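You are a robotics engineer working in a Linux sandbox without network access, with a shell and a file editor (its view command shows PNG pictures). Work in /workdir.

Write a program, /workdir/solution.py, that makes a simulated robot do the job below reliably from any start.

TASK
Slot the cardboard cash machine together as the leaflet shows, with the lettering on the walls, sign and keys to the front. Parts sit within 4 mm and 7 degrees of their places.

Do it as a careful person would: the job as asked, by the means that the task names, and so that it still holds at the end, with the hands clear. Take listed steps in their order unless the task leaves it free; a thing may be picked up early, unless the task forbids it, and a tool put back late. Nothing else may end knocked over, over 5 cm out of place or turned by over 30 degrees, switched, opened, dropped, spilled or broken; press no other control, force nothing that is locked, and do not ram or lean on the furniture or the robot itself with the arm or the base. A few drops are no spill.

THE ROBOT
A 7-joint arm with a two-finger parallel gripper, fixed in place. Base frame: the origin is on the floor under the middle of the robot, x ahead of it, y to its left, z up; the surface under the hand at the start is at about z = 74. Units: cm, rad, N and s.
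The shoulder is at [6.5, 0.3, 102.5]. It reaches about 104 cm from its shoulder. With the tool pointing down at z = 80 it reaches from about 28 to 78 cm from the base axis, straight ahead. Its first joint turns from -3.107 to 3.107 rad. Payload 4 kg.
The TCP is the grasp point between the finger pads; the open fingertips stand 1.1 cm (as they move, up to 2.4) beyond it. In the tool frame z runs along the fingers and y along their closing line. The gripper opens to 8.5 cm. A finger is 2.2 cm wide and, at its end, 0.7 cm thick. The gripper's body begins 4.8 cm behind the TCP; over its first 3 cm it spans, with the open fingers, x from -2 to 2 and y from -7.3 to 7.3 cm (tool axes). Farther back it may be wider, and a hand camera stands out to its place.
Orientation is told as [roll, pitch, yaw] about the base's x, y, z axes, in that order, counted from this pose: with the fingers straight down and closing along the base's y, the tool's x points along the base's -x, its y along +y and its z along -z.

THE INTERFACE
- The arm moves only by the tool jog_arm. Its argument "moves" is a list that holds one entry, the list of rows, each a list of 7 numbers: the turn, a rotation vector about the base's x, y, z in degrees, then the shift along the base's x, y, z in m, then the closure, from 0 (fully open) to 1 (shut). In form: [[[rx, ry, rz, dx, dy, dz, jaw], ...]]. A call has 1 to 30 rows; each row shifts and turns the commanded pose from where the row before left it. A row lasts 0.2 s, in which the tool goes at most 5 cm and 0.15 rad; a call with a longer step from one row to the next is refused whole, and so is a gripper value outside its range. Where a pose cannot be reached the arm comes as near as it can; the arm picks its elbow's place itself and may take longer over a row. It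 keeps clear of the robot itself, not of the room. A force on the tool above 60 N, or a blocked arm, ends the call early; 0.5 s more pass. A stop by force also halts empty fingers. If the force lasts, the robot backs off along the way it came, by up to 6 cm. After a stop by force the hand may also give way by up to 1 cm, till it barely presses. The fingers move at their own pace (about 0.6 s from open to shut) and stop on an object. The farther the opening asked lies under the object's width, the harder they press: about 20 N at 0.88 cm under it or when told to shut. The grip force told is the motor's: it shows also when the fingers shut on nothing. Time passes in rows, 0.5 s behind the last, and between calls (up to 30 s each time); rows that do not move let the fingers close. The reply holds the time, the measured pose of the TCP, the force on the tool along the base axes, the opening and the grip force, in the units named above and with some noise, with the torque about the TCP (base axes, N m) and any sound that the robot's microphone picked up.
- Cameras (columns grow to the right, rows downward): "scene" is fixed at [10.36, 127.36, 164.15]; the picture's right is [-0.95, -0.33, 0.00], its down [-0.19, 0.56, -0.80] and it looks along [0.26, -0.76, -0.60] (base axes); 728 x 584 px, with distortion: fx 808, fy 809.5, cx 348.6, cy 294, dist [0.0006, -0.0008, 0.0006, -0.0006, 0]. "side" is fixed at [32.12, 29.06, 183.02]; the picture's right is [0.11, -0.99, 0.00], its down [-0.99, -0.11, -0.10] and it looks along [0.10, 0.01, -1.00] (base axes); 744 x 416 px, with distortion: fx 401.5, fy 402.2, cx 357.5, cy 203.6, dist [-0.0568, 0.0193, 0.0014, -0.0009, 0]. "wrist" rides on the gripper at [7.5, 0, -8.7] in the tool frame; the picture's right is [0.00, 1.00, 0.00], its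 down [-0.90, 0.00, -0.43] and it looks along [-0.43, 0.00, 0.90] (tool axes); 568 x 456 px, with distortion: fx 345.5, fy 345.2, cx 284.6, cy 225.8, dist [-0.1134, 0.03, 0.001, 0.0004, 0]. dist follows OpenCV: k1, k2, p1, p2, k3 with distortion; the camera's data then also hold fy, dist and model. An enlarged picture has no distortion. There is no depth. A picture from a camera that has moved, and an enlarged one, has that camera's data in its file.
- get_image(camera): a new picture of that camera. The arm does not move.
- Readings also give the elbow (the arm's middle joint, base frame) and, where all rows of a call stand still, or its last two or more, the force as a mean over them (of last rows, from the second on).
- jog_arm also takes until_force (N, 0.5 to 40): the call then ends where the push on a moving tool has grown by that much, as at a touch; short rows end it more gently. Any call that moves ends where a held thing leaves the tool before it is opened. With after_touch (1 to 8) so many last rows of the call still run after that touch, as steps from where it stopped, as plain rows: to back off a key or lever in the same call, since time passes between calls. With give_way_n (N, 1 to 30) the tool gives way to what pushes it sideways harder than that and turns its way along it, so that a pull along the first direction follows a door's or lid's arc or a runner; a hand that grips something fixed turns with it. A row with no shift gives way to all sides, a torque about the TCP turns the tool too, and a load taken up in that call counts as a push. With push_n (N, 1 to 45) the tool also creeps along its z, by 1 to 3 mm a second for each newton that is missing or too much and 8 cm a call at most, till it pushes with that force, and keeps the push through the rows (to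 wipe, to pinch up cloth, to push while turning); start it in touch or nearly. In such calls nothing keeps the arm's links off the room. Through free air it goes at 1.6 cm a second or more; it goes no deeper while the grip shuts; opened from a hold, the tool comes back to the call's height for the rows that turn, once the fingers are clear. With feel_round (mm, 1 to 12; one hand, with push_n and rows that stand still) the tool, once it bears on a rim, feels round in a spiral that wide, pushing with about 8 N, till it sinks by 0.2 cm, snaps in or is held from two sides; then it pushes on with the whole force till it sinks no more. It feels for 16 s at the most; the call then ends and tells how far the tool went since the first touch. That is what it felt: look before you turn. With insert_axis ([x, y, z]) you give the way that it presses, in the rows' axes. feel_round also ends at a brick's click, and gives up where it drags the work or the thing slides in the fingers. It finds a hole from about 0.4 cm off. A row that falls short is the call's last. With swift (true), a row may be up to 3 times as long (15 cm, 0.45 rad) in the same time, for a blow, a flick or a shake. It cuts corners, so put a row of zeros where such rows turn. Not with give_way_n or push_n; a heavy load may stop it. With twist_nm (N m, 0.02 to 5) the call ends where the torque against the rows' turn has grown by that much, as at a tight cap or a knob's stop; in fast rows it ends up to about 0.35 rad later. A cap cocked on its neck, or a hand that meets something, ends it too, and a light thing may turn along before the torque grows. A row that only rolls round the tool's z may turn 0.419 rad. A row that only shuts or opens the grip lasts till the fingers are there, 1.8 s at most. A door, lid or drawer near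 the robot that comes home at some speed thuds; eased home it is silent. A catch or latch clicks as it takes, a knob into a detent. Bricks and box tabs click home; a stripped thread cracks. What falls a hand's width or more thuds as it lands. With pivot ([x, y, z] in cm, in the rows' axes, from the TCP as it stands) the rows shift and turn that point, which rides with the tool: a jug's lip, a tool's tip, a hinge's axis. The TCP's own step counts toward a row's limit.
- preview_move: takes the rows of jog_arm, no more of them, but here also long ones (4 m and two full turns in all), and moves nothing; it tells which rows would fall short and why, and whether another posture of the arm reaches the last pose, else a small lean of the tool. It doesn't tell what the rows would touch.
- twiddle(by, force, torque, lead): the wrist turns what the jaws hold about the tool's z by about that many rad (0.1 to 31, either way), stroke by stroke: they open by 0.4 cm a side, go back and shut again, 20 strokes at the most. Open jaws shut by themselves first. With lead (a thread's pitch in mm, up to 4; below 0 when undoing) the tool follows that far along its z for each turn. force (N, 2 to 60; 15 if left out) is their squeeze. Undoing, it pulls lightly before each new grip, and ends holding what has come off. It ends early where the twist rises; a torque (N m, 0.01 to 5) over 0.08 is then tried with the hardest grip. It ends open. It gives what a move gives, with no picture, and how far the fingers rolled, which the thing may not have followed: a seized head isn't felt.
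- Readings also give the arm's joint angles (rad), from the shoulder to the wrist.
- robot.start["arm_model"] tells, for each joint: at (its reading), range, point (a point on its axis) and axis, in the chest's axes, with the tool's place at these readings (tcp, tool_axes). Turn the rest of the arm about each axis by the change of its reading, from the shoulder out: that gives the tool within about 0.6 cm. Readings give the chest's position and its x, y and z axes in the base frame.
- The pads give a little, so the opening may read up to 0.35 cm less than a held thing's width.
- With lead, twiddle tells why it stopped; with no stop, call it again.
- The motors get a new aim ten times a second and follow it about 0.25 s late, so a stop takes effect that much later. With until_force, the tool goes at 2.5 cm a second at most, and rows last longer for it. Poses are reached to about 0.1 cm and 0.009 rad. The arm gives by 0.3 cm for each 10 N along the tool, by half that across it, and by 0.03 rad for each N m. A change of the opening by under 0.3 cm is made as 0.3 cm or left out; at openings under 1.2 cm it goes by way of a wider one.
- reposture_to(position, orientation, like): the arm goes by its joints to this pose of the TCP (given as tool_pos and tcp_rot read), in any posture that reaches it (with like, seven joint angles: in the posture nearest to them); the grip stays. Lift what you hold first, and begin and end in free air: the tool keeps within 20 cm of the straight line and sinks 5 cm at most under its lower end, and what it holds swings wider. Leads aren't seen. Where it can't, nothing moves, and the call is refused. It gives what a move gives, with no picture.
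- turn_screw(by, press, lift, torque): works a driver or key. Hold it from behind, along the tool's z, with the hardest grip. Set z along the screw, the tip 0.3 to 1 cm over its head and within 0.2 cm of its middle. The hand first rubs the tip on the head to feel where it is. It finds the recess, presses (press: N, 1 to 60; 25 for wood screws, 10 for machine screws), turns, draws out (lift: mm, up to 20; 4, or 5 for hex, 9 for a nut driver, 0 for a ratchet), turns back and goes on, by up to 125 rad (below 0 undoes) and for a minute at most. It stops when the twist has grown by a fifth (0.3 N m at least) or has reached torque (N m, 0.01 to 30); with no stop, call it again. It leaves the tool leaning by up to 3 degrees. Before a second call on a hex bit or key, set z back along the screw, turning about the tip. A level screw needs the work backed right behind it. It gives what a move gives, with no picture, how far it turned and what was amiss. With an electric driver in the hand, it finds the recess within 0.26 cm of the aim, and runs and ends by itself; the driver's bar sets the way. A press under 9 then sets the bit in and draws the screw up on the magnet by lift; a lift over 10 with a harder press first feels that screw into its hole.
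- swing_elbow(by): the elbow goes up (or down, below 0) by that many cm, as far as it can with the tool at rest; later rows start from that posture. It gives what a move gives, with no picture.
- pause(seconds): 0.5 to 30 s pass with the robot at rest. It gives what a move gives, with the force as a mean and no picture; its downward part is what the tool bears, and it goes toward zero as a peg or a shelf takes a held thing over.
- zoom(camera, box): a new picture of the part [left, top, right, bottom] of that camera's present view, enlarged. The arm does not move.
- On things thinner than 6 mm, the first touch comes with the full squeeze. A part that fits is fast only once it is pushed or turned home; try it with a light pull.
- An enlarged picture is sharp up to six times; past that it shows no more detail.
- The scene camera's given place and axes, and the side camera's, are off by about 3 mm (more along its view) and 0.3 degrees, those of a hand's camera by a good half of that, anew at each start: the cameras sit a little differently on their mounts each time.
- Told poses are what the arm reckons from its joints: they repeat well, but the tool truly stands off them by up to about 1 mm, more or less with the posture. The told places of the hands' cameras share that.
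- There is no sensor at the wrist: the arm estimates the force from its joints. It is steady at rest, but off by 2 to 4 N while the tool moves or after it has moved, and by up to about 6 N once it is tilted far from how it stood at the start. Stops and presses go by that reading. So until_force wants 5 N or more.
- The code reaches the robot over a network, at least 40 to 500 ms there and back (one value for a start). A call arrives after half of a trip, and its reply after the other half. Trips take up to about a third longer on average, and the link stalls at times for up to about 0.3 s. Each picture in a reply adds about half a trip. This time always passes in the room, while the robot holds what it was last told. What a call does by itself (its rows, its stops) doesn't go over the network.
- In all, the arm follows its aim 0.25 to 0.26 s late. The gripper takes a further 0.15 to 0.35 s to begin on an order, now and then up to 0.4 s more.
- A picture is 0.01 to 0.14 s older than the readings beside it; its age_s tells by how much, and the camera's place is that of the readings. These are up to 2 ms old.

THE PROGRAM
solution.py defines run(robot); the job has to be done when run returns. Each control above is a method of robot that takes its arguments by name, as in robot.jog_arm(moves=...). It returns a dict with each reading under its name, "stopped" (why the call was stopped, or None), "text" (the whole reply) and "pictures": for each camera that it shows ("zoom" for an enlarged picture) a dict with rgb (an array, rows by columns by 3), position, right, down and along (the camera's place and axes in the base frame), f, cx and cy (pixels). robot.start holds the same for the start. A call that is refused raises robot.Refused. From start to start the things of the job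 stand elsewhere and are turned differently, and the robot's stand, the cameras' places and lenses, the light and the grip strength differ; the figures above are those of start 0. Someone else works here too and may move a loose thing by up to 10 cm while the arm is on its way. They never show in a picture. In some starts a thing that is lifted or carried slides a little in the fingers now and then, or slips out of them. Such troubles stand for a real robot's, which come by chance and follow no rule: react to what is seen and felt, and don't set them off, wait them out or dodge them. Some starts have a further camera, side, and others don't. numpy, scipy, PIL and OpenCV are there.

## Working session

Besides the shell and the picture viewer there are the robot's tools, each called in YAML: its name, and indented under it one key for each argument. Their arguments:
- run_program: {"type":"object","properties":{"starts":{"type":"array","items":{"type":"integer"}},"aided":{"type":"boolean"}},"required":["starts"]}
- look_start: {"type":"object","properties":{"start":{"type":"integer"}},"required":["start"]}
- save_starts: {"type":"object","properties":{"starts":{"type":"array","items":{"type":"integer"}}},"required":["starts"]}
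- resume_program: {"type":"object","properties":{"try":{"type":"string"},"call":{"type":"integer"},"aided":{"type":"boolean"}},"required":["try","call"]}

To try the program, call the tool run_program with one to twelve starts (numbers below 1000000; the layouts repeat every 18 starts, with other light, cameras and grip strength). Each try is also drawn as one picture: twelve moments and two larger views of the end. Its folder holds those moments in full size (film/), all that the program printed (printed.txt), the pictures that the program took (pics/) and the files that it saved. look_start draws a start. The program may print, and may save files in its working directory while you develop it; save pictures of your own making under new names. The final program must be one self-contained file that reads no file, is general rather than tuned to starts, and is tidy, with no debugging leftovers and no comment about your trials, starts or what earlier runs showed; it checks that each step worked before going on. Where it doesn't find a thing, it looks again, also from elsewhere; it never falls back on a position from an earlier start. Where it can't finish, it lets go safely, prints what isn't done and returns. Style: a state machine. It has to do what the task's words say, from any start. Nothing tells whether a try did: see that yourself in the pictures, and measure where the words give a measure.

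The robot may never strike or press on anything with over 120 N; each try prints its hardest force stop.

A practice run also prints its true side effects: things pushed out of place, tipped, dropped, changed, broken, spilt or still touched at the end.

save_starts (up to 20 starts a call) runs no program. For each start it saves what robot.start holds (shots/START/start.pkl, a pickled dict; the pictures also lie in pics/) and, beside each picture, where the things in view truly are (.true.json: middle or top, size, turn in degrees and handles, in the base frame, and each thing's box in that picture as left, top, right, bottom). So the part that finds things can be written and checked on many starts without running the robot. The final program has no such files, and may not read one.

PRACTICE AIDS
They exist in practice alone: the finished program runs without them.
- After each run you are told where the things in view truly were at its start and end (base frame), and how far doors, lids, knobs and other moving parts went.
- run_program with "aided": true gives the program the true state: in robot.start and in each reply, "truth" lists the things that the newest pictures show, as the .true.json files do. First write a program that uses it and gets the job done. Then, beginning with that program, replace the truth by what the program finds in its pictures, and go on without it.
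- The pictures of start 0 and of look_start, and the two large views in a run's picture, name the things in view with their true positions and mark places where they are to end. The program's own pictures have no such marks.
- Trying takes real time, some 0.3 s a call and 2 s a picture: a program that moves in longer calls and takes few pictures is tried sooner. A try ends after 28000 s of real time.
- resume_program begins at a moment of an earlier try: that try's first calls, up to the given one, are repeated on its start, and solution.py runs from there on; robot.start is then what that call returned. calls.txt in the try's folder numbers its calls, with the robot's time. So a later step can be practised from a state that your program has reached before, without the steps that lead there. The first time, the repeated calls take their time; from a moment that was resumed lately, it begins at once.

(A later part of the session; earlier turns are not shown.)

```bash
cd /workdir && cat src/a_geom.py src/b_parts.py
```

```text
from collections import Counter, defaultdict
from functools import cached_property, lru_cache
from itertools import compress

import cv2
import numpy as np
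from scipy.linalg import block_diag
from scipy.ndimage import maximum_filter1d
from scipy.optimize import least_squares
from scipy.spatial.transform import Rotation
from scipy.special import expit

# ----------------------------------------------------------------------------
# Poses (4 x 4, cm) and solids
# ----------------------------------------------------------------------------

X, Y, Z = np.eye(3)
norm = np.linalg.norm


def unit(v):
    v = np.asarray(v, float)
    return v / np.maximum(norm(v, axis=-1, keepdims=True), 1e-12)


def thinned(rows, most):
    return rows[np.linspace(0, len(rows) - 1, most).astype(int)] if len(rows) > most else rows


def pose(p=(0, 0, 0), R=None):
    T = np.eye(4)
    T[:3, 3] = p
    if R is not None:
        T[:3, :3] = R
    return T


def turn(axis, degrees):
    return Rotation.from_rotvec(unit(axis) * np.radians(degrees)).as_matrix()


def inv(T):
    return pose(-T[:3, :3].T @ T[:3, 3], T[:3, :3].T)


def apply(T, points):
    return np.asarray(points, float) @ T[:3, :3].T + T[:3, 3]


def step(d):
    """The pose of a shift and a rotation vector, given as six numbers."""
    return pose(d[:3], Rotation.from_rotvec(d[3:]).as_matrix())


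def unstep(T):
    return np.r_[T[:3, 3], Rotation.from_matrix(T[:3, :3]).as_rotvec()]


def shifted(T, d):
    return pose(d) @ T


def apart(A, B):
    """The distance (cm) and the angle (degrees) between two poses."""
    d = unstep(inv(A) @ B)
    return norm(d[:3]), np.degrees(norm(d[3:]))


def between(A, B, share):
    """The pose that lies this share of the straight way from A to B."""
    return A @ step(unstep(inv(A) @ B) * share)


def spread(shift, degrees, axes=None, pivot=(0, 0, 0)):
    """A 6 x 6 basis of likely pose errors, along and about axes through a pivot."""
    axes = np.eye(3) if axes is None else axes
    B = np.zeros((6, 6))
    B[:3, :3] = axes * np.broadcast_to(shift, 3)
    B[3:, 3:] = axes * np.radians(np.broadcast_to(degrees, 3))
    B[:3, 3:] = np.cross(pivot, B[3:, 3:].T).T
    return B


def rect(u, v, width, height):
    w, h = width / 2, height / 2
    return [(u - w, v - h), (u + w, v - h), (u + w, v + h), (u - w, v + h)]


def circle(u, v, diameter, sides=28):
    a = np.arange(sides) * 2 * np.pi / sides
    return np.c_[u + diameter / 2 * np.cos(a), v + diameter / 2 * np.sin(a)]


def rounded(u, v, width, height, radius):
    a = np.radians([0, 30, 60, 90])
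    corners = rect(u, v, width - 2 * radius, height - 2 * radius)
    return [(x + radius * np.cos(b), y + radius * np.sin(b))
            for k, (x, y) in enumerate(corners) for b in a + np.pi * (1 + k / 2)]


class Prism:
    """An outline with holes, drawn out from lo to hi along the axis 'x', 'y' or 'z'.

    The outline's coordinates are the two other axes, in alphabetical order.
    rims: which of its two ends have edges that show.
    """

    def __init__(self, axis, lo, hi, outline, holes=(), colour='card', rims=(True, True)):
        k = 'xyz'.index(axis)
        self.axes = np.eye(3)[[i for i in range(3) if i != k] + [k]]
        self.lo, self.hi, self.colour, self.rims = lo, hi, colour, rims
        starts, ends, before = [], [], []
        for i, loop in enumerate([outline, *holes]):
            a = np.array(loop, float)
            if (cv2.contourArea(a.astype(np.float32), True) > 0) != (i == 0):
                a = a[::-1]
            starts.append(a)
            ends.append(np.roll(a, -1, 0))
            before.append(np.roll(a, 1, 0))
        self.a, self.b, before = np.vstack(starts), np.vstack(ends), np.vstack(before)
        self.out = unit((self.b - self.a)[:, ::-1] * [1, -1])
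        self.out_before = unit((self.a - before)[:, ::-1] * [1, -1])
        self.low, self.high = np.r_[self.a.min(0), lo], np.r_[self.a.max(0), hi]

    def lift(self, uv, w):
        return np.c_[uv, np.broadcast_to(w, len(uv))] @ self.axes

    def encloses(self, uv):
        u, v = uv[:, :1], uv[:, 1:2]
        (au, av), (bu, bv) = self.a.T, self.b.T
        crossing = ((av > v) != (bv > v)) & (u < au + (v - av) * (bu - au) / (bv - av + 1e-12))
        return crossing.sum(1) % 2 == 1

    def gaps(self, points):
        """The distance of each point from the solid, negative inside it."""
        p = points @ self.axes.T
        e = self.b - self.a
        d = p[:, None, :2] - self.a
        t = np.clip((d * e).sum(2) / (e * e).sum(1), 0, 1)
        side = norm(d - t[..., None] * e, axis=2).min(1) * np.where(self.encloses(p), -1, 1)
        cap = np.maximum(self.lo - p[:, 2], p[:, 2] - self.hi)
        return np.hypot(side.clip(0), cap.clip(0)) + np.minimum(np.maximum(side, cap), 0)

    def blocks(self, points, eye):
        """Whether the solid lies between each point and the eye."""
        p = points @ self.axes.T
        d = self.axes @ eye - p
        d[np.abs(d) < 1e-9] = 1e-9
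        t = np.sort([(self.low + 0.01 - p) / d, (self.high - 0.01 - p) / d], 0)
        t0, t1 = t[0].max(1).clip(0.04 / norm(d, axis=1)), t[1].min(1).clip(None, 1)
        hit = t0 < t1
        if hit.any():
            s = p[hit, :2] + t0[hit, None] * d[hit, :2]
            r = (t1 - t0)[hit, None] * d[hit, :2]
            e, g = self.b - self.a, self.a - s[:, None]
            det = r[:, :1] * e[:, 1] - r[:, 1:] * e[:, 0] + 1e-12
            along = (g[..., 0] * e[:, 1] - g[..., 1] * e[:, 0]) / det
            on = (g[..., 0] * r[:, 1:] - g[..., 1] * r[:, :1]) / det
            hit[hit] = self.encloses(s) | ((along > 0) & (along < 1) & (on > 0) & (on < 1)).any(1)
        return hit

    def edges(self, spacing):
        """Points on the convex edges, each with its direction and its two faces' normals."""
        rows = []
        up = self.axes[2]
        a0, a1 = self.lift(self.a, self.lo), self.lift(self.a, self.hi)
        run, out = self.lift(self.b - self.a, 0), self.lift(self.out, 0)
        before = self.lift(self.out_before, 0)
        for i in range(len(self.a)):
            lines = list(compress([(a0[i], run[i], -up, out[i]), (a1[i], run[i], up, out[i])], self.rims))
            if before[i] @ run[i] < 0:
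                lines.append((a0[i], a1[i] - a0[i], before[i], out[i]))
            for start, d, n1, n2 in lines:
                n = max(1, round(norm(d) / spacing))
                rows += [(start + d * (j + 0.5) / n, unit(d), n1, n2) for j in range(n)]
        return np.array(rows)

    def skin(self, spacing):
        """Points on the faces, each with its normal."""
        n = np.maximum(2, np.round((self.high - self.low) / spacing)).astype(int)
        u, v, w = (self.low[i] + (np.arange(n[i]) + 0.5) / n[i] * (self.high - self.low)[i]
                   for i in range(3))
        uv = np.stack(np.meshgrid(u, v), -1).reshape(-1, 2)
        uv = uv[self.encloses(uv)]
        rows = [(p, s * self.axes[2]) for h, s in ((self.lo, -1), (self.hi, 1))
                for p in self.lift(uv, h)]
        ends = np.cumsum(norm(self.b - self.a, axis=1))
        for s in np.arange(spacing / 2, ends[-1], spacing):
            i = np.searchsorted(ends, s)
            at = self.b[i] - unit(self.b[i] - self.a[i]) * (ends[i] - s)
            rows += [(np.r_[at, h] @ self.axes, np.r_[self.out[i], 0] @ self.axes) for h in w]
        return np.array(rows)


def box(x, y, z, colour='card'):
    return Prism('z', z[0], z[1], rect(np.mean(x), np.mean(y), np.ptp(x), np.ptp(y)), colour=colour)


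def soft_box(middle, size, radius, colour):
    """The three prisms that make up a box with rounded edges."""
    return [Prism(axis, middle[k] - size[k] / 2 + radius, middle[k] + size[k] / 2 - radius,
                  rounded(*np.delete(middle, k), *np.delete(size, k), radius), colour=colour, rims=(False, False))
            for k, axis in enumerate('xyz')]


class Shape:
    """A rigid body made of prisms. Each prism in `paint` colours the surface within it."""

    def __init__(self, *prisms, spacing=0.3, paint=()):
        self.prisms, self.spacing, self.paint = prisms, spacing, paint
        self.corners = np.vstack([p.lift(p.a, h) for p in prisms for h in (p.lo, p.hi)])
        self.low, self.high = self.corners.min(0), self.corners.max(0)

    @cached_property
    def edges(self):
        return np.vstack([self.exposed(p, p.edges(self.spacing)) for p in self.prisms])

    @cached_property
    def skin(self):
        """Points on the surface with their normals, and the names of their colours."""
        skins = [self.exposed(p, p.skin(2 * self.spacing)) for p in self.prisms]
        rows = np.vstack(skins)
        colours = np.array([p.colour for p, s in zip(self.prisms, skins) for _ in s], object)
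        for patch in self.paint:
            colours[patch.gaps(rows[:, 0]) < 0] = patch.colour
        return rows, colours

    @cached_property
    def middle(self):
        return self.skin[0][:, 0].mean(0)

    def foot(self, T):
        """The point under the origin that is level with the underside at the pose T, in the body's frame."""
        return T[2, :3] * (self.corners @ T[2, :3]).min()

    def exposed(self, prism, rows):
        for other in self.prisms:
            if other is not prism:
                rows = rows[other.gaps(rows[:, 0]) > -0.01]
        return rows

    def gaps(self, T, points, within=2.0):
        """The points' distances from the body at the pose T, told up to a limit."""
        p = apply(inv(T), points)
        gap = np.full(len(p), within, float)
        close = np.flatnonzero(((p > self.low - within) & (p < self.high + within)).all(1))
        for prism in self.prisms if len(close) else ():
            q = p[close] @ prism.axes.T
            near = close[((q > prism.low - within) & (q < prism.high + within)).all(1)]
            if len(near):
                gap[near] = np.minimum(gap[near], prism.gaps(p[near]))
        return gap

    def blocks(self, T, points, eye):
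        back = inv(T)
        p, eye = apply(back, points), apply(back, eye)
        lowest, highest = np.minimum(p.min(0), eye), np.maximum(p.max(0), eye)
        if (lowest > self.high).any() or (highest < self.low).any():
            return np.zeros(len(p), bool)
        return np.any([prism.blocks(p, eye) for prism in self.prisms], 0)


class Group:
    """Several bodies, each a shape with its pose, taken as one."""

    def __init__(self, bodies):
        self.bodies = list(bodies)
        self.edges = np.vstack([shape.edges @ T[:3, :3].T + np.outer([1, 0, 0, 0], T[:3, 3])
                                for shape, T in self.bodies])

    def blocks(self, T, points, eye):
        return np.any([shape.blocks(T @ at, points, eye) for shape, at in self.bodies], 0)


class Obstacles:
    """Bodies that a moving shape has to keep clear of."""

    def __init__(self, bodies):
        self.bodies = list(bodies)
        self.points = Group(self.bodies).edges[:, 0]
        corners = [apply(T, shape.corners) for shape, T in self.bodies]
        self.low, self.high = (np.array([f(c, 0) for c in corners]) for f in (np.min, np.max))

    def gap(self, shape, T, within):
        """The least distance of the shape at the pose T from them, told up to a limit."""
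        corners = apply(T, shape.corners)
        low, high = corners.min(0) - within, corners.max(0) + within
        near = self.points[((self.points > low) & (self.points < high)).all(1)]
        gap = shape.gaps(T, near, within).min(initial=within)
        for i in np.flatnonzero(((self.high > low) & (self.low < high)).all(1)):
            body, at = self.bodies[i]
            gap = min(gap, body.gaps(at, corners, within).min())
        return gap

    def gaps(self, points, within):
        """The points' distances from them, told up to a limit."""
        flat = points.reshape(-1, 3)
        return np.min([shape.gaps(T, flat, within) for shape, T in self.bodies], 0).reshape(points.shape[:-1])

# ----------------------------------------------------------------------------
# The kit. Its frame: origin in the middle of the base's top, x to the back,
# y to the left. Each part has these axes when it sits in its place.
# ----------------------------------------------------------------------------

MAT, TABLE = -1.8, -2.6
BOARD = 0.3


def notch(u, edge, end, width=0.68):
    """A slot with a flared mouth, for an outline that runs along `edge` toward lower u."""
    w, flare = width / 2, edge + 0.5 * np.sign(end - edge)
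    return [(u + w + 0.2, edge), (u + w, flare), (u + w, end),
            (u - w, end), (u - w, flare), (u - w - 0.2, edge)]


def tab(u, edge, end, width):
    """A tab with cut corners, for an outline that runs along `edge` toward lower u."""
    w, cut = width / 2, end - 0.4 * np.sign(end - edge)
    return [(u + w, edge), (u + w, cut), (u + w - 0.2, end),
            (u - w + 0.2, end), (u - w, cut), (u - w, edge)]


def cross_wall(height, slots, holes=(), paint=()):
    h = height / 2
    outline = [(10.2, -h), *notch(8.5, -h, slots - h), *notch(-8.5, -h, slots - h),
               (-10.2, -h), (-10.2, h), (10.2, h)]
    return Shape(Prism('x', -BOARD, BOARD, outline, holes), paint=paint)


BASE_SLOTS = [rect(x, y, 3.06, 0.65) for x in (-4.2, 4.2) for y in (-8.5, 8.5)] \
    + [rect(-2.25, y, 5.06, 0.65) for y in (6.8, -0.45)]
POCKETS = {'red': (4.5, -4.03, 1.82, 2.75), 'yellow': (-2.82, -3.15, 6.3, 2.31),
           'blue': (-2.82, -6.35, 6.3, 1.92)}
PEG = (4.8, 3.0)
BASE = Shape(Prism('z', -0.6, 0, rounded(0, 0, 17.65, 22.43, 0.5),
                   BASE_SLOTS + [rect(*p) for p in POCKETS.values()]),
             Prism('z', 0, 3.6, circle(*PEG, 0.6, 16), rims=(True, False)))
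PAINTED_RINGS = [Prism('z', 0, 0.002, rounded(x, y, w + 0.54, h + 0.54, 0.5), rims=(False, True))
                 for x, y, w, h in POCKETS.values()]
BASE.edges = np.vstack([BASE.edges[BASE.edges[:, 0, 2] > -0.01], *(ring.edges(0.3) for ring in PAINTED_RINGS)])

BATTERY = Shape(Prism('z', -2.38, 2.0, rounded(0, 0, 1.7, 2.6, 0.2), colour='red'),
                *(Prism('z', 2.0, 2.4, circle(0, y, 0.7, 12), colour='any', rims=(False, False))
                  for y in (-0.65, 0.65)), spacing=0.15, paint=[box((-1, 1), (-2, 2), (1, 3), 'any')])
MOTOR = Shape(*soft_box((-1.26, 0, 0), (3.63, 2.2, 1.9), 0.2, 'yellow'),
              Prism('x', 0.555, 2.63, circle(0, 0, 1.92), colour='grey'),
              Prism('x', 2.63, 3.08, circle(0, 0, 1.92), colour='grey', rims=(False, True)), spacing=0.15)
ROLL = Shape(Prism('z', -1.5, 1.5, circle(0, 0, 2.43), [circle(0, 0, 0.8, 16)], 'white'), spacing=0.15)
SLEEVE = Shape(Prism('z', -2.7, 2.7, rect(0, 0, 6.2, 1.8), [rect(0, 0, 5.15, 0.55)]), spacing=0.2,
               paint=[box((-4, 4), (-1, 1), (2.65, 3), 'blue')])
MONEY = Shape(box((-4, 4), (-2.6, 2.6), (-0.6, 0.6), 'mint'), spacing=0.2,
              paint=[box((-0.8, 0.8), (-3, 3), (-1, 1), 'any')])
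KEYS = Shape(Prism('z', -0.3, 0.6, rounded(0, 0, 4.4, 5.6, 0.3)),
             Prism('z', -0.6, -0.28, rounded(0, 0, 4.2, 5.4, 0.3), rims=(True, False)),
             *(Prism('z', 0.6, 0.602, rounded(x, y, 1.25, 1.15, 0.3), rims=(False, True))
               for x in (-1.35, 0, 1.35) for y in (-0.5, 0.75, 2)),
             spacing=0.2, paint=[box((-1.9, 0.3), (-2.5, -1.5), (0.55, 1), 'green')])
BEARER = Shape(Prism('y', -BOARD, BOARD, [
    (3.6, 2.6), *notch(2.2, 2.6, 0.65, 0.66), *notch(-2.2, 2.6, 0.65, 0.66), (-3.6, 2.6),
    (-3.6, -1.4), *tab(0, -1.4, -2.55, 5.0)[::-1], (3.6, -1.4)]), spacing=0.15)
ROLLER = Shape(Prism('y', -4.4, 4.4, circle(0, 0, 0.6, 16)), Prism('y', -3.15, 3.15, circle(0, 0, 1.66)),
               *(Prism('y', y - 0.42, y + 0.42, circle(0, 0, 1.8), colour='red')
                 for y in 1.22 * np.arange(-2, 3)), spacing=0.2)
SIDE = Shape(Prism('y', -BOARD, BOARD, np.add((0, -6.92), [
    (7.8, 14), *notch(6.6, 14, 11), *tab(4.8, 14, 15, 1.6), *notch(3, 14, 11), (1.8, 14), (1.8, 6),
    *tab(-2.5, 6, 7, 2.4), *notch(-6.6, 6, 3), (-7.8, 6), (-7.8, 0),
    *tab(-4.2, 0, -1.15, 3)[::-1], *tab(4.2, 0, -1.15, 3)[::-1], (7.8, 0)])), spacing=0.2)
FRONT = cross_wall(6, 3, [rect(3.2, 0.48, 5.8, 0.75)])
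BACK = cross_wall(14, 11)
SCREEN = cross_wall(8, 5, paint=[box((-1, -0.2), (-6.6, 6.6), (-2.3, 3.1), 'teal')])
KNOB = (0.2, 5.8)
DECK_HOLES = [rect(0.65, y, 2.52, 0.74) for y in (-8.5, 8.5)] + [rect(0.35, -6.35, 5.2, 0.5)]
DECK = Shape(Prism('z', -0.3, 0.3, rect(0, 0, 9.3, 20.4), DECK_HOLES + [rect(0.15, 0.5, 4.52, 5.72)]),
             Prism('z', -0.28, 0, rect(0.15, 0.5, 4.7, 5.9), rims=(False, False)),
             Prism('z', 0.3, 1.8, circle(*KNOB, 1.8), rims=(True, False)))
CARD = Shape(Prism('y', -0.15, 0.15, [(-2.5, 4.1), (2.5, 4.1), *tab(0, 0, -4.1, 5)[1:-1]], colour='purple'),
             spacing=0.15, paint=[box((-3, 3), (-1, -0.1), (-5, -2.85), 'grey')])
ROOF = Shape(Prism('z', -0.3, 0.3, rect(0, 0, 5.8, 20.4),
                   [rect(0, y, 1.72, 0.74) for y in (-8.5, 8.5)] + [rect(0, 0, 0.65, 4.05)]))
SIGN = Shape(Prism('x', -BOARD, BOARD, [(4.5, -1.12), *tab(0, -1.12, -2.27, 4), (-4.5, -1.12),
                                        (-4.5, 2.28), (4.5, 2.28)]),
             spacing=0.2, paint=[box((-1, -0.2), (-5, 5), (-1.1, 3), 'orange')])
PANELS = (BEARER, SIDE, FRONT, BACK, SCREEN, CARD, SIGN)
SPINDLES = {ROLL: 2, ROLLER: 1}


def rails(x, y, axis, length, gap=0.36):
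    """The two low rails between which a panel stands."""
    spans = [((-length / 2, length / 2), s * np.array([gap, gap + 0.8])) for s in (-1, 1)]
    return [box(x + np.array(u), y + np.array(v), (MAT, MAT + 0.9))
            for u, v in (s if axis == 'x' else s[::-1] for s in spans)]


FIXTURES = Shape(
    box((-8.8, 8.8), (-11.2, 11.2), (MAT, -0.6)),
    *(box((s * 8.85, s * 9.7), (-6.6, 6.6), (MAT, -0.9)) for s in (-1, 1)),
    *(box((-5.2, 5.2), (s * 11.25, s * 12.1), (MAT, -0.9)) for s in (-1, 1)),
    *(r for x in (0, 5, 10) for r in rails(x, -29, 'y', 16.4)),
    *(r for y in (25.3, 29.5) for r in rails(-15, y, 'x', 5.8)),
    *(r for y in (34, 38.5) for r in rails(-12, y, 'x', 12.5)),
    *rails(-6.1, 19, 'y', 7.2), *rails(-15.4, -32.4, 'x', 4, 0.2),
    *(box((x - 0.85, x + 0.85), (y - 0.3, y + 0.3), (MAT, 0)) for x in (-18, -13) for y in (13.7, 21.3)),
    spacing=0.6)
CUTTING_MAT = Shape(box((-21.3, 12.1), (-40.9, 40.7), (TABLE, MAT)), spacing=0.6)
TABLE_TOP = box((-40, 60), (-90, 90), (TABLE - 5, TABLE))
LEAFLET = Prism('y', -22, 24, [(17, TABLE), (30, 30), (45, TABLE)])
WALL = box((-70, 60), (-75, -63), (TABLE, 70))
CLOTHS = [box((5, 25), (45, 62), (TABLE, 6.5)), box((5, 30), (-62, -42), (TABLE, 0.5))]
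ROOM = Shape(TABLE_TOP, LEAFLET, WALL, *CLOTHS, spacing=3)


def faces(axes, size, middle=(0, 0, 0)):
    """Pinches across a block. A pinch is the prism between the pads, with its pose on the part."""
    return [(Prism('xyz'[k], -size[k] / 2, size[k] / 2, rect(0, 0, *np.delete(size, k) - 0.2)), pose(middle))
            for k in map('xyz'.index, axes)]


def diameters(diameter, height, middle=(0, 0, 0)):
    """Pinches across an upright cylinder."""
    prism = Prism('y', -diameter / 2, diameter / 2, rect(0, 0, 0.3, height - 0.2))
    return [(prism, pose(middle, turn(Z, a))) for a in range(0, 180, 20)]


class Part:
    """A part of the kit.

    place: where its middle belongs. gates: the heights above that at which it has to find an
    opening, each with how far it may then be off along x and y. hosts: the parts that take it.
    rack: where the kit has it standing, if it has a rack. pinches: how it can be held, besides
    by its faces if it is a panel. twins: turns that leave it the same. entry: the height from
    which it goes straight down, by default its first gate. shy: how far to the front of its
    place it comes down, to pass a wall. detour: a way in that spares the arm's reach.
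    """

    def __init__(self, name, shape, place, gates, hosts=(), rack=None, pinches=(),
                 twins=(np.eye(3),), entry=None, shy=0.0, detour=None):
        self.name, self.shape, self.place, self.gates, self.hosts = name, shape, pose(place), gates, hosts
        self.rack = None if rack is None else pose(rack)
        self.pinches = [(shape.prisms[0], np.eye(4))] * (shape in PANELS) + list(pinches)
        self.twins, self.shy = [pose(R=R) for R in twins], shy
        self.ways = [np.array([*way, (0, 0, 0)], float) for way in ([(0, 0, entry or max(gates))], detour) if way]


HALF_TURNS = [turn(Z, 0), turn(Z, 180)]
ALL_TURNS = [turn(Z, a) @ turn(X, b) for a in range(0, 360, 60) for b in (0, 180)]
FREE = 9.0
BEARERS, SIDES = ('right bearer', 'left bearer'), ('right side wall', 'left side wall')

# In the order of the leaflet.
PARTS = [
    Part('battery', BATTERY, (*POCKETS['red'][:2], 1.8), {0.6: (0.08, 0.08)},
         pinches=faces('xy', (1.7, 2.6, 4.4), (0, 0, -0.2)), twins=HALF_TURNS),
    Part('motor', MOTOR, (*POCKETS['yellow'][:2], 0.35), {0.6: (0.08, 0.08)},
         pinches=faces('yz', (3.5, 2.2, 1.9), (-1.25, 0, 0))),
    Part('receipt roll', ROLL, (*PEG, 1.5), {3.6: (0.2, 0.2)}, pinches=diameters(2.4, 3), twins=ALL_TURNS, entry=4),
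    Part('card sleeve', SLEEVE, (*POCKETS['blue'][:2], 2.1), {0.6: (0.08, 0.08)},
         pinches=faces('xy', (6.2, 1.8, 5.4)), twins=HALF_TURNS),
    *(Part(name, BEARER, (-2.25, y, 1.4), {1.15: (0.2, 0.13)}, (), (-15, rack, MAT + 2.55),
           faces('x', (7.2, 0.72, 4), (0, 0, 0.6)) + faces('z', (3.2, 0.72, 5.15)))
      for name, y, rack in zip(BEARERS, (-0.45, 6.8), (25.3, 29.5))),
    *(Part(f'{name} roller', ROLLER, (x, 3.175, 2.35), {1.95: (0.15, 0.12)}, BEARERS, (rack, 17.5, -0.3),
           faces('x', (1.8, 5.8, 0.5))) for name, x, rack in (('back', -0.05, -18), ('front', -4.45, -13))),
    Part('money', MONEY, (-2.1, 3.175, 3.85), {0.75: (0.15, 0.15)}, pinches=faces('xy', (8, 5.2, 1.2)),
         twins=HALF_TURNS),
    *(Part(name, SIDE, (0, y, 6.92), {1.15: (0.2, 0.13)}, (), (-12, rack, MAT + 8.07),
           faces('x', (6, 0.72, 8), (4.8, 0, 3.08)) + faces('z', (2.8, 0.72, 6), (0.3, 0, -3.92)))
      for name, y, rack in zip(SIDES, (-8.5, 8.5), (34, 38.5))),
    Part('front wall', FRONT, (-6.6, 0, 3), {3: (0.15, 0.15)}, SIDES, (0, -29, MAT + 3),
         faces('z', (0.72, 14, 6)), entry=6),
    Part('back wall', BACK, (6.6, 0, 7), {11: (FREE, 0.15), 3: (0.15, FREE)}, SIDES, (10, -29, MAT + 7),
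         entry=14, detour=[(-2.4, 0, 15), (-2.4, 0, 12), (0, 0, 5.5)]),
    Part('screen', SCREEN, (3, 0, 10), {5: (FREE, 0.15), 3: (0.15, FREE)}, SIDES, (5, -29, MAT + 4),
         faces('z', (0.72, 14, 8)), entry=8),
    Part('deck', DECK, (-3.15, 0, 6.3), {1.0: (0.18, 0.14)}, SIDES, (5.8, 28.5, -0.3),
         diameters(1.8, 1.4, (*KNOB, 1)), shy=1.0),
    Part('card', CARD, (-2.82, -6.35, 4.5), {6.2: (0.22, 0.11), 4.4: (0.22, 0.11)}, ('deck',),
         (-15.4, -32.4, MAT + 4.1), faces('x', (5, 0.42, 7.4))),
    Part('key block', KEYS, (-3, 0.5, 6.9), {0.3: (0.08, 0.08)}, ('deck',), pinches=faces('xy', (4.4, 5.6, 1.2))),
    Part('roof', ROOF, (4.8, 0, 14.3), {1.0: (0.2, 0.14)}, SIDES, (-6.7, -29, -0.3),
         faces('x', (5.8, 20.4, 0.6))),
    Part('sign', SIGN, (4.8, 0, 15.72), {1.15: (0.13, 0.2)}, ('roof',), (-6.1, 19, MAT + 2.27),
         faces('z', (0.72, 3.6, 4.55))),
]


# ----------------------------------------------------------------------------
# The hand, in the tool's frame
# ----------------------------------------------------------------------------

OPEN = 8.5


def tip(width):
    """How far the fingertips stand beyond the TCP at this opening."""
    return np.sqrt(5.75 ** 2 - (3.7 - (OPEN - width) / 2) ** 2) - 3.3


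def pad_prisms(width):
    t = tip(width)
    outline = [(-1.1, t - 3.75), (1.1, t - 3.75), *rounded(0, t - 1, 2.2, 2, 0.37)[8:]]
    return [Prism('y', *sorted((s * width / 2, s * (width / 2 + 0.64))), outline) for s in (-1, 1)]


def finger_prisms(width):
    h, t = width / 2, tip(width)
    link = np.array([(h + 0.1, t - 3.8), (h + 1.4, t - 3.8), (h + 1.4, t - 4.7), (2, -8), (0.6, -8),
                     (h + 0.1, t - 4.8)])
    outer = np.array([(h + 0.7, t - 3.7), (h + 2.9, t - 4.3), (h + 3.2, t - 4.9), (6.8, t - 9),
                      (6.5, t - 10.3), (3, -9), (h + 0.7, t - 5.2)])
    rib = np.array(rect(h + 1.0, t - 2.4, 0.8, 3.6))
    return pad_prisms(width) + [Prism('x', -x, x, outline * (s, 1)) for s in (-1, 1)
                                for x, outline in ((0.8, rib), (1.7, link), (1.2, outer))]


PALM = [Prism('x', -2, 2, [(-2.2, -4.8), (2.2, -4.8), (4.2, -8), (4.2, -10.2), (-4.2, -10.2), (-4.2, -8)]),
        Prism('z', -33, -10.1, circle(0, 0, 8, 12)), box((-5.4, -3), (-1.7, 1.7), (-12, -8.2)),
        box((3, 7.7), (-4.6, 4.6), (-16.5, -14))]
EYE = (7.5, 0, -8.7)
LENS = box((3.5, 9.8), (-1.7, 1.7), (-12.2, -8.2))


@lru_cache(None)
def hand(width, lens=True):
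    return Shape(*finger_prisms(width), *PALM, *[LENS] * lens)


PADS = Shape(*pad_prisms(OPEN), spacing=0.15)
```

View /workdir/runs/026_start60/film.png

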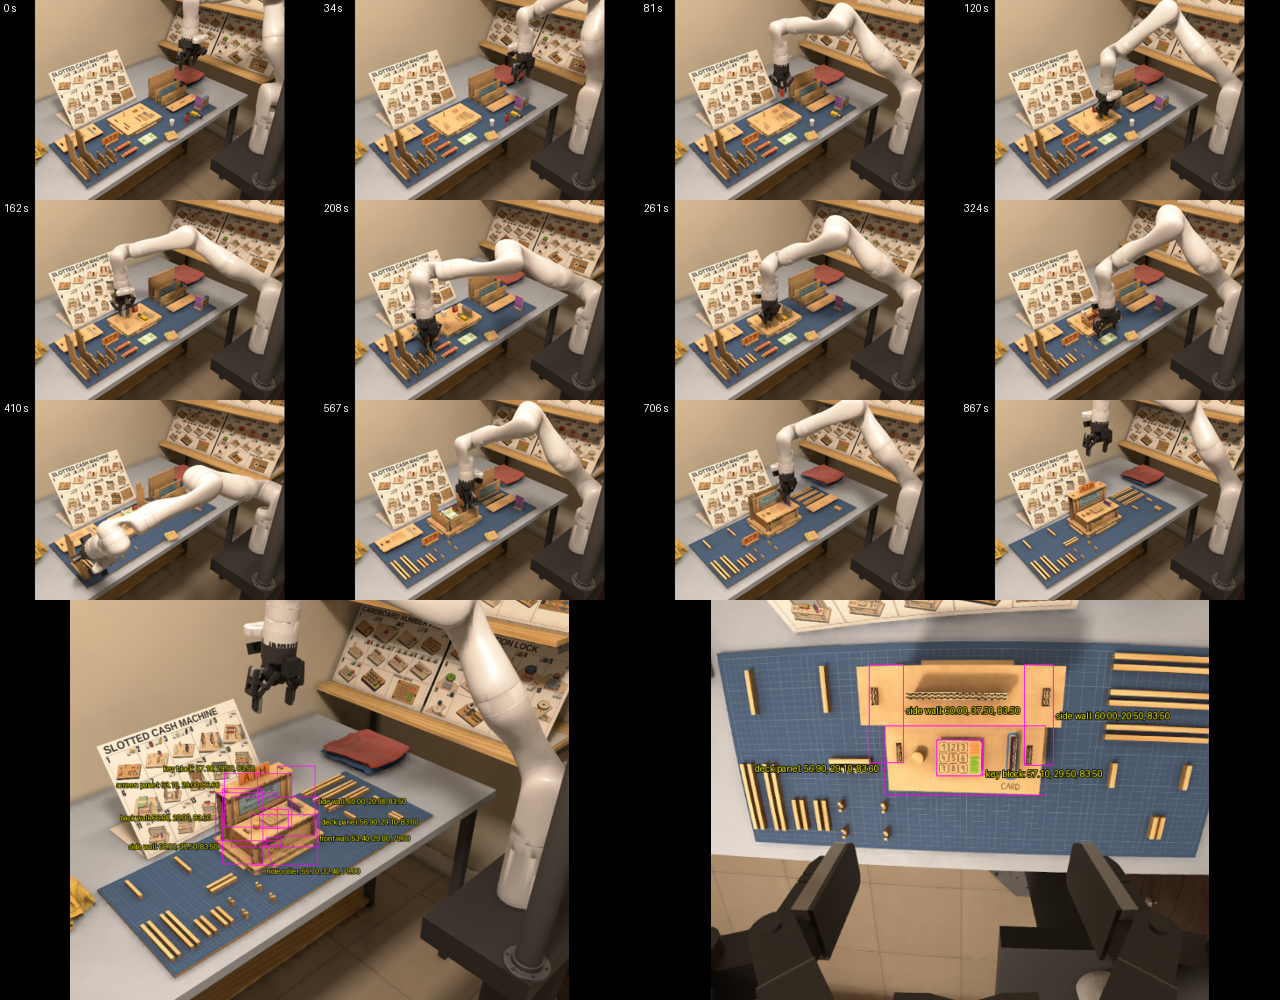

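```bash
cd /workdir && cat src/g_job.py | sed -n 1,400p
```

```text
# ----------------------------------------------------------------------------
# What is known of the work
# ----------------------------------------------------------------------------

class Bench:
    """The kit's pose, and each part's pose in the kit's frame, kept up to date by looking.

    from_aside: the kit's pose as the scene camera last showed it well.
    leads: poses near which a missing part may be. doubted: poses that a closer look did not bear out.
    """

    def __init__(self, arm, eyes):
        self.arm, self.eyes = arm, eyes
        self.kit = self.from_aside = None
        self.at = {p: p.rack for p in PARTS if p.rack is not None}
        self.fitted, self.leads, self.doubted = set(), defaultdict(list), defaultdict(list)

    def bodies(self, *without, kit=None):
        """Everything that is known to stand on the table, with its pose."""
        kit = self.kit if kit is None else kit
        return [(shape, kit) for shape in (ROOM, CUTTING_MAT, FIXTURES, BASE)] \
            + [(p.shape, kit @ T) for p, T in self.at.items() if p not in without]

    def missing(self):
        return [p for p in PARTS if p not in self.at]

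    def loose(self):
        return [p for p, T in self.at.items() if p not in self.fitted and not in_rack(p, T)]

    def lose(self, part):
        self.fitted.discard(part)
        self.leads[part].append(self.at.pop(part))

    def doubt(self, part):
        self.doubted[part].append(self.at[part])
        self.lose(part)

    def take(self, part):
        del self.at[part]
        self.leads[part], self.doubted[part] = [], []

    def sites(self, part):
        """The points round which a missing part is likely to lie."""
        points = [np.minimum(T[:3, 3], (np.inf, np.inf, 6)) for T in self.leads[part]]
        return points[:1] + [p for p in points[-1:] if norm((p - points[0])[:2]) > 6]

    def set_scene_camera(self, views):
        fit = Fit(Group(racked()), self.kit, spread(0.4, 0.3, pivot=apply(inv(self.kit), views[0].eye)),
                  views, most=500)
        self.eyes.mounts['scene'] = inv(views[0].told) @ self.kit @ inv(fit.T) @ views[0].T
        self.from_aside = self.kit

    def find(self, part, views, least):
        """Search the views for a missing part, and take the best pose if it has the least conviction asked."""
        clues = [Clues(view, self.kit, self.bodies()) for view in views]

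        def worth(fit):
            doubts = sum(all(np.less(apart(self.kit @ T, fit.T), (1, 20))) for T in self.doubted[part])
            return conviction(part.shape, fit, clues) - 0.06 * doubts

        found = [(worth(fit), fit.T) for fit in (self.sight(part, at, views) for at in self.leads[part][-3:])]
        if not any(w > SURE + 0.05 for w, _ in found):
            for fits in search(part.shape, clues, self.sites(part)):
                found += [(worth(fit), fit.T) for fit in fits]
                if not self.leads[part] and any(w > SURE + 0.05 for w, _ in found):
                    break
        best, T = max(found, key=lambda f: f[0], default=(0, None))
        if best > least:
            self.lay(part, T)

    def lay(self, part, T):
        self.at[part] = levelled(part.shape, inv(self.kit) @ T, Relief(self.kit, self.bodies(part)))

    def sight(self, part, at, views):
        """The fit of a part that was last seen at a pose of the kit's frame."""
        shape, up = part.shape, at[2, :3]
        hinge = np.abs(np.cross(up, shape.prisms[0].axes[2]))
        if in_rack(part, at) or (shape in PANELS and hinge.max() > 0.98):
            wide, narrow = (spread((s, s, s) - 0.5 * s * np.abs(up), lean * hinge + 0.3 + 0.4 * np.abs(up),
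                                   pivot=shape.foot(at)) for s, lean in ((0.25, 5), (0.13, 4 if shape is CARD else 0.6)))
        else:
            level = np.abs(up).max() > 0.9999
            wide, narrow = (spread((s, s, 0.06 if level else 0.15), (0.2, 0.2, 8 * s) if level else 8 * s, at[:3, :3].T)
                            for s in (0.4, 0.15))

        def fitted(guess, basis):
            return Fit.best(shape, guess, basis, views, self.bodies(part))

        near = fitted(self.kit @ at, narrow)
        if part.rack is not None and near.support > 0.9:
            return near
        moved = fitted(fitted(self.kit @ at, wide).T, narrow)
        return moved if moved.merit > near.merit + 0.02 * in_rack(part, at) else near

    def confirm(self, part, view):
        """The pose in which a close view shows a part, or None if it is not there."""
        fit = self.sight(part, self.at[part], [view])
        if part.rack is not None:
            return fit.T if fit.support > 0.72 else None
        return fit.T if likeness(part.shape, fit, [Clues(view, self.kit, self.bodies(part))]) > 0.5 else None

    def check_loose(self, view, without):
        """Forget the loose parts that the view shows to be gone from their places."""
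        for part in self.loose():
            T, others = self.kit @ self.at[part], self.bodies(part)
            points = apply(T, thinned(part.shape.edges[:, 0], 60))
            if part is not without and view.sees(points, others).mean() > 0.8:
                if Fit(part.shape, T, spread(0.15, 2), [view], others, 120).support < 0.7:
                    self.lose(part)

    def review(self, views):
        """Strike the parts that the views show to be gone, or out of place, from those that are fitted."""
        for part in (p for p in PARTS if p in self.fitted):
            fit = Fit.best(part.shape, self.kit @ self.at[part], spread(0.15, 1.5), views, self.bodies(part)[3:])
            if fit.count > 100 and fit.support < 0.55:
                self.lose(part)
            elif fit.count > 100 and misplaced(part, inv(self.kit) @ fit.T) > 1.5:
                self.at[part] = inv(self.kit) @ fit.T
                self.fitted.remove(part)

    def swaying(self):
        """The side walls, as long as they are free to lean."""
        braced = any(p.shape is BACK for p in self.fitted)
        return [p for p in PARTS if p.shape is SIDE and p in self.fitted and not braced]

    def close_up(self, part, T, stage=None):
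        """Views of a part near its place, or near a stage, and the pose of the kit that they show there."""
        at = part.place if stage is None else stage
        point, entry = apply(at, part.shape.foot(at)), part.ways[0][0] if stage is None else Z
        around, corners = np.array([X, -X, Y, -Y]), apply(T, part.shape.corners)
        wrist, scene = (self.eyes.look(name, np.vstack([corners, apply(self.kit, point + entry + r * around)]))
                        for name, r in (('wrist', 6.5), ('scene', 4.5)))
        firm = [p for p in PARTS if p in self.fitted and p not in self.swaying()
                and p.rack is not None and p.shape not in (ROLLER, CARD)]
        frame = Group([(BASE if stage is None else FIXTURES, np.eye(4)), *((p.shape, p.place) for p in firm)])
        others = [(p.shape, self.kit @ at) for p, at in self.at.items() if p not in (*firm, part)]
        others.append((part.shape, T))
        fit = Fit(frame, self.kit, spread((0.15, 0.15, 0.08), (0.08, 0.08, 0.15), pivot=point), [wrist], others, 500)
        kit = fit.T if fit.support > 0.5 else self.kit
        aside = Fit(frame, kit, spread(0.2, 0.1, pivot=point), [scene], others, 500)
        if max(fit.support, aside.support) < 0.5 and stage is None:
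            raise Setback('the machine is not where it was')
        if aside.count > 60:
            if aside.support < 0.6:
                return [wrist], kit
            self.from_aside = aside.T
        scene.T = kit @ inv(self.from_aside) @ scene.T
        return [wrist, scene], kit

    def in_hand(self, part, T, sag, views, kit):
        """The fit of a held part that was at the pose T. The pads set a thin part square, but not a wide one."""
        tool, bodies = inv(T) @ self.arm.tool, self.bodies(kit=kit)[3:]
        axes, middle = tool[:3, :3], apply(tool, (0, 0, tip(self.arm.width) - 0.8))

        def fitted(guess, shift, degrees):
            twist = 0.6 * degrees if self.arm.width > 1 else 0.15
            basis = spread((shift, 0.025, shift), (twist, degrees, twist), axes, middle)
            return Fit.best(part.shape, guess, basis, views, bodies)

        best = fitted(T, 0.08, 0.8)
        far = [(drop, swing, 1.0, 12) for drop in np.arange(1.5, sag - 1, 2.5) for swing in (0, -25, 25)]
        for drop, swing, shift, degrees in ((0, 0, 0.35, 4), (0, 0, 1.0, 12), *far):
            guess = shifted(T, -drop * Z) @ pose(middle, turn(axes[:, 1], swing)) @ pose(-middle)
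            slid = fitted(fitted(guess, shift, degrees).T, 0.08, 0.8)
            if slid.merit > best.merit + 0.04 and (slid.support > 0.8 or not drop):
                best = slid
            if best.support > 0.8:
                break
        return best

    def seat(self, part, T, views, kit):
        """The kit's pose as it would be if the parts that take this one sat just in their places."""
        hosts = [p for p in PARTS if p.name in part.hosts]
        if not hosts:
            return kit
        fit = Fit(Group((p.shape, p.place) for p in hosts), kit,
                  spread((0.05, 0.07, 0.03), (0.05, 0.05, 0.2), pivot=part.place[:3, 3]), views,
                  [*self.bodies(part, *hosts, kit=kit)[3:], (part.shape, T)], 400)
        return fit.T if fit.support > 0.5 else kit

    def sway(self, part, T, views, kit):
        """How far off their places the side walls stand, at the height at which a cross wall meets them."""
        walls, basis = self.swaying(), spread((0.05, 0.03, 0.03), (2, 0.1, 0.2), pivot=-7.2 * Z)
        for wall in walls:
            fit = Fit.best(SIDE, kit @ wall.place, basis, views, [*self.bodies(wall, kit=kit)[3:], (part.shape, T)])
            if fit.count > 40:
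                if fit.support < 0.5:
                    self.lose(wall)
                    raise Setback(f'the {wall.name} is not where it was')
                self.at[wall] = inv(kit) @ fit.T
        leans = np.degrees([self.at[wall][1, 2] for wall in walls])
        if np.ptp(leans) > 3:
            self.fitted.remove(walls[np.abs(leans).argmax()])
            raise Setback('a side wall leans')
        meetings = [np.array([part.place[0, 3], wall.place[1, 3], max(part.gates)]) for wall in walls]
        return np.mean([apply(self.at[w] @ inv(w.place), p) - p for w, p in zip(walls, meetings)], 0)

    def open_ground(self, part):
        """A point of the mat with room round it, at a handy distance from the arm."""
        points = grid(CUTTING_MAT.low + 4, CUTTING_MAT.high - 4, 1.0, MAT)
        above = apply(self.kit, points + Z)
        unhandy = np.abs(norm((above - self.arm.chain.shoulder)[:, :2], axis=1) - 45)
        return points[np.argmax(Obstacles(self.bodies(part)[2:]).gaps(above, 13) - 0.3 * unhandy)]

    def stages(self, part):
        """Sets of poses in which a part can be set down to be taken anew, the most upright first, with their gates."""
        shape, obstacles, spot = part.shape, Obstacles(self.bodies(part)[2:]), self.open_ground(part)

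        def standing(point, turns):
            poses = (self.kit @ pose((*point[:2], MAT - (shape.corners @ R[2]).min()), R) for R in turns)
            return [T for T in poses if obstacles.gap(shape, T, 0.1) > 0.02]

        if shape in PANELS:
            normal = shape.prisms[0].axes[2]
            for angles in ((0,), (90, -90)):
                turns = [H @ turn(normal, angle) for H in HALF_TURNS for angle in angles]
                yield standing(part.rack[:3, 3], turns), {0.9: np.where(normal[:2], 0.08, 0.3)}
        for R in ATTITUDES:
            size = np.abs(R @ (shape.high - shape.low))
            if size[2] < 4 * size[:2].min():
                yield standing(spot, [turn(Z, heading) @ R for heading in range(0, 360, 45)]), OPEN_GROUND


SURE = 0.87
OPEN_GROUND = {1.2: (1, 1)}


def in_rack(part, T):
    return part.rack is not None and all(np.less(apart(part.rack, T), (1.5, 12)))


def levelled(shape, T, relief):
    """The pose made exact, if the shape lies nearly flat on what is under it. A spindle's own turn is free."""
    if shape in SPINDLES:
        axis = np.eye(3)[SPINDLES[shape]]
        across = np.roll(axis, 1)
        T = T @ pose(R=turn(axis, np.degrees(np.arctan2(T[2, :3] @ np.cross(axis, across), T[2, :3] @ across))))
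    k = np.abs(T[2, :3]).argmax()
    up = T[:3, k] * np.sign(T[2, k])
    flat = pose(T[:3, 3], Rotation.align_vectors([Z], [up])[0].as_matrix() @ T[:3, :3])
    flat, tipped_over = (relief.rest(shape, flat[None], tilts)[0] for tilts in ((), (8,)))
    steady = apply(flat - tipped_over, shape.middle)[2] < 0.04
    return flat if steady and up[2] > np.cos(np.radians(10)) and abs(flat[2, 3] - T[2, 3]) < 0.3 else T


def misplaced(part, T):
    """How far a pose in the kit's frame is from the part's place, as a share of what is allowed. Sitting proud counts more."""
    shift = norm(np.maximum((T - part.place)[:3, 3], (-np.inf, -np.inf, 0)) * (1, 1, 1.5))
    axis = SPINDLES.get(part.shape)
    angle = min(apart(part.place @ twin, T)[1] for twin in part.twins) if axis is None \
        else np.degrees(np.arccos(min(1, abs(T[axis, axis]))))
    return max(shift / 0.4, angle / 7)


class Hunt:
    """The odds of where a seat truly lies along x and y, counted from where it was seen."""

    PLACES = 0.03 * np.arange(-20, 21)

    def __init__(self, gates):
        self.gates, self.play = gates, np.min(list(gates.values()), 0)
        r = np.hypot(*np.meshgrid(*(self.PLACES / np.clip(0.55 * p, 0.06, 0.09) for p in self.play), indexing='ij'))
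        self.odds = np.exp(-0.5 * r ** 2) + 0.04 * np.exp(-0.5 * (r / 3) ** 2)

    def chances(self, aims, play):
        """Along one axis: the chance that the part goes in, for each aim and each place of the seat."""
        return expit((play - np.abs(np.subtract.outer(aims, self.PLACES))) / 0.025)

    def aim(self):
        along_x, along_y = (self.chances(self.PLACES, p) for p in self.play)
        i, j = np.unravel_index((along_x @ self.odds @ along_y.T).argmax(), self.odds.shape)
        return np.array([self.PLACES[i], self.PLACES[j], 0])

    def caught(self, at, height):
        """Learn from a try that ended at a height: it passed the gates above, and not the next one."""
        for gate, play in sorted(self.gates.items(), reverse=True):
            passed = gate > height + 0.8
            chance = np.outer(*(self.chances(at[i], play[i] * (2 if passed else 1)) for i in (0, 1)))
            if not passed:
                self.odds *= 1 - 0.9 * chance
                break
            self.odds *= 0.2 + chance


# ----------------------------------------------------------------------------
# The job, as a state machine: each state does one step and names the next
# ----------------------------------------------------------------------------

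PATIENCE = 10
SLIDING = np.array([1, 0, 1, 0, 1, 0])


class Job:
    """The states, and what they share.

    gripped: the tool's pose when it took the part. held: the part's pose in the tool's frame.
    goal, way: where the part is to go, and how, as last seen.
    """

    def __init__(self, robot):
        self.robot, self.arm = robot, Arm(robot)
        self.eyes, self.pilot = Eyes(robot, self.arm), Pilot(self.arm)
        self.bench = Bench(self.arm, self.eyes)
        self.part = self.grasp = self.gripped = self.held = self.goal = self.way = self.hunt = None
        self.setbacks, self.shunned, self.looks, self.inspected = Counter(), defaultdict(list), 0, True

    def run(self, state):
        while state:
            try:
                state = state()
            except (Setback, self.robot.Refused) as trouble:
                print(f'{self.part.name if self.part else "survey"}: {trouble}')
                self.setbacks[self.part] += 1
                state = self.recover if self.setbacks[self.part] < PATIENCE + 4 else None

    @property
    def staging(self):
        """Whether the part is to be set down elsewhere than in its place."""
        return self.grasp.gates is not None

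    @property
    def gates(self):
        return self.grasp.gates or self.part.gates

    def seated(self):
        """Whether the part sits well. A side wall has to stand straight, for the cross walls to meet it."""
        at = self.bench.at[self.part]
        lean = abs(np.degrees(at[1, 2])) / 1.6 * (self.part.shape is SIDE)
        return max(misplaced(self.part, at), lean) < 0.8 + 0.05 * self.setbacks[self.part]

    # Moving

    def vantage(self, point, distance, heading=180):
        """A pose for looking at a point of the kit."""
        kit = self.bench.kit
        ahead = np.degrees(np.arctan2(kit[1, 0], kit[0, 0]))
        return self.pilot.vantage(apply(kit, point), distance, ahead + heading, self.eyes.on_hand)

    def holding(self):
        return self.held is not None and self.arm.squeeze > 2 and self.arm.width > 0.12

    def check_hold(self):
        if not self.holding():
            raise Setback('it has slipped out of the fingers')

    def sag(self):
        """How much lower the held part could come to hang without leaving the fingers."""
        top = apply(self.arm.tool @ self.held, self.part.shape.corners)[:, 2].max()
        return 1 + max(1, top - apply(self.arm.tool, (0, 0, tip(self.grasp.width)))[2])

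    def fly(self, goal, opening=OPEN, then=()):
        if self.held is None:
            self.arm.set_jaw(opening)
            movers, sag = [(hand(round(opening, 1)), np.eye(4))], 0
        else:
            movers, sag = [(hand(self.grasp.width), np.eye(4)), (self.part.shape, self.held)], self.sag()
        arrived = self.pilot.fly(goal, Obstacles(self.bench.bodies()), movers, sag, then)
        if self.held is not None:
            self.check_hold()
        if not arrived:
            raise Setback('the arm was stopped on its way')

    def backed_off(self, tool, T):
        """The tool's pose drawn back until its fingers are clear of the part at the pose T."""
        part = Obstacles([(self.part.shape, T)])
        poses = [tool @ pose((0, 0, -back)) for back in np.arange(1.0, 10, 0.5)]
        return next((P for P in poses if room(part, 0, [P]) >= 0.5), poses[-1]) @ pose((0, 0, -1.2))

    def set_out(self):
        self.goal, self.way, self.hunt, self.looks = self.grasp.goal, self.grasp.way, Hunt(self.gates), 0

    def way_out(self):
        """The direction in which the held part left where it was."""
        up = self.grasp.taken[:3, 2]
        return up if up[2] > 0.975 else Z

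    def offset(self):
        """Where the held part's foot is, counted from its goal."""
        foot = self.part.shape.foot(self.goal)
        return apply(self.arm.tool @ self.held, foot) - apply(self.goal, foot)

    def engaged(self):
        """Whether the held part is so far into its seat that drawing it out might lift its neighbours."""
        offset = self.offset()
        return not self.staging and offset[2] < max(self.part.gates) - 0.8 \
            and norm(offset - along(self.way, offset[2])) < 0.7

    def passable(self):
        """Whether the arm can take the part along its way as it now sits in the fingers."""
        tools = [shifted(self.goal @ inv(self.held), d) for d in (self.way[0] + 0.5 * Z, *self.way)]
        return self.arm.reaches(tools) and room(Obstacles(self.bench.bodies()), self.grasp.width, tools[::-1]) > -0.05

    def steer(self, offsets, square=False, **options):
        """Take the held part's foot through offsets from its goal. square: also turn the part as it is to sit."""
        R, foot = (self.goal if square else self.arm.tool @ self.held)[:3, :3], self.part.shape.foot(self.goal)
        origin = apply(self.goal, foot) - R @ foot
        free = self.arm.move(*(pose(origin + d, R) @ inv(self.held) for d in offsets), **options)
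        self.check_hold()
```

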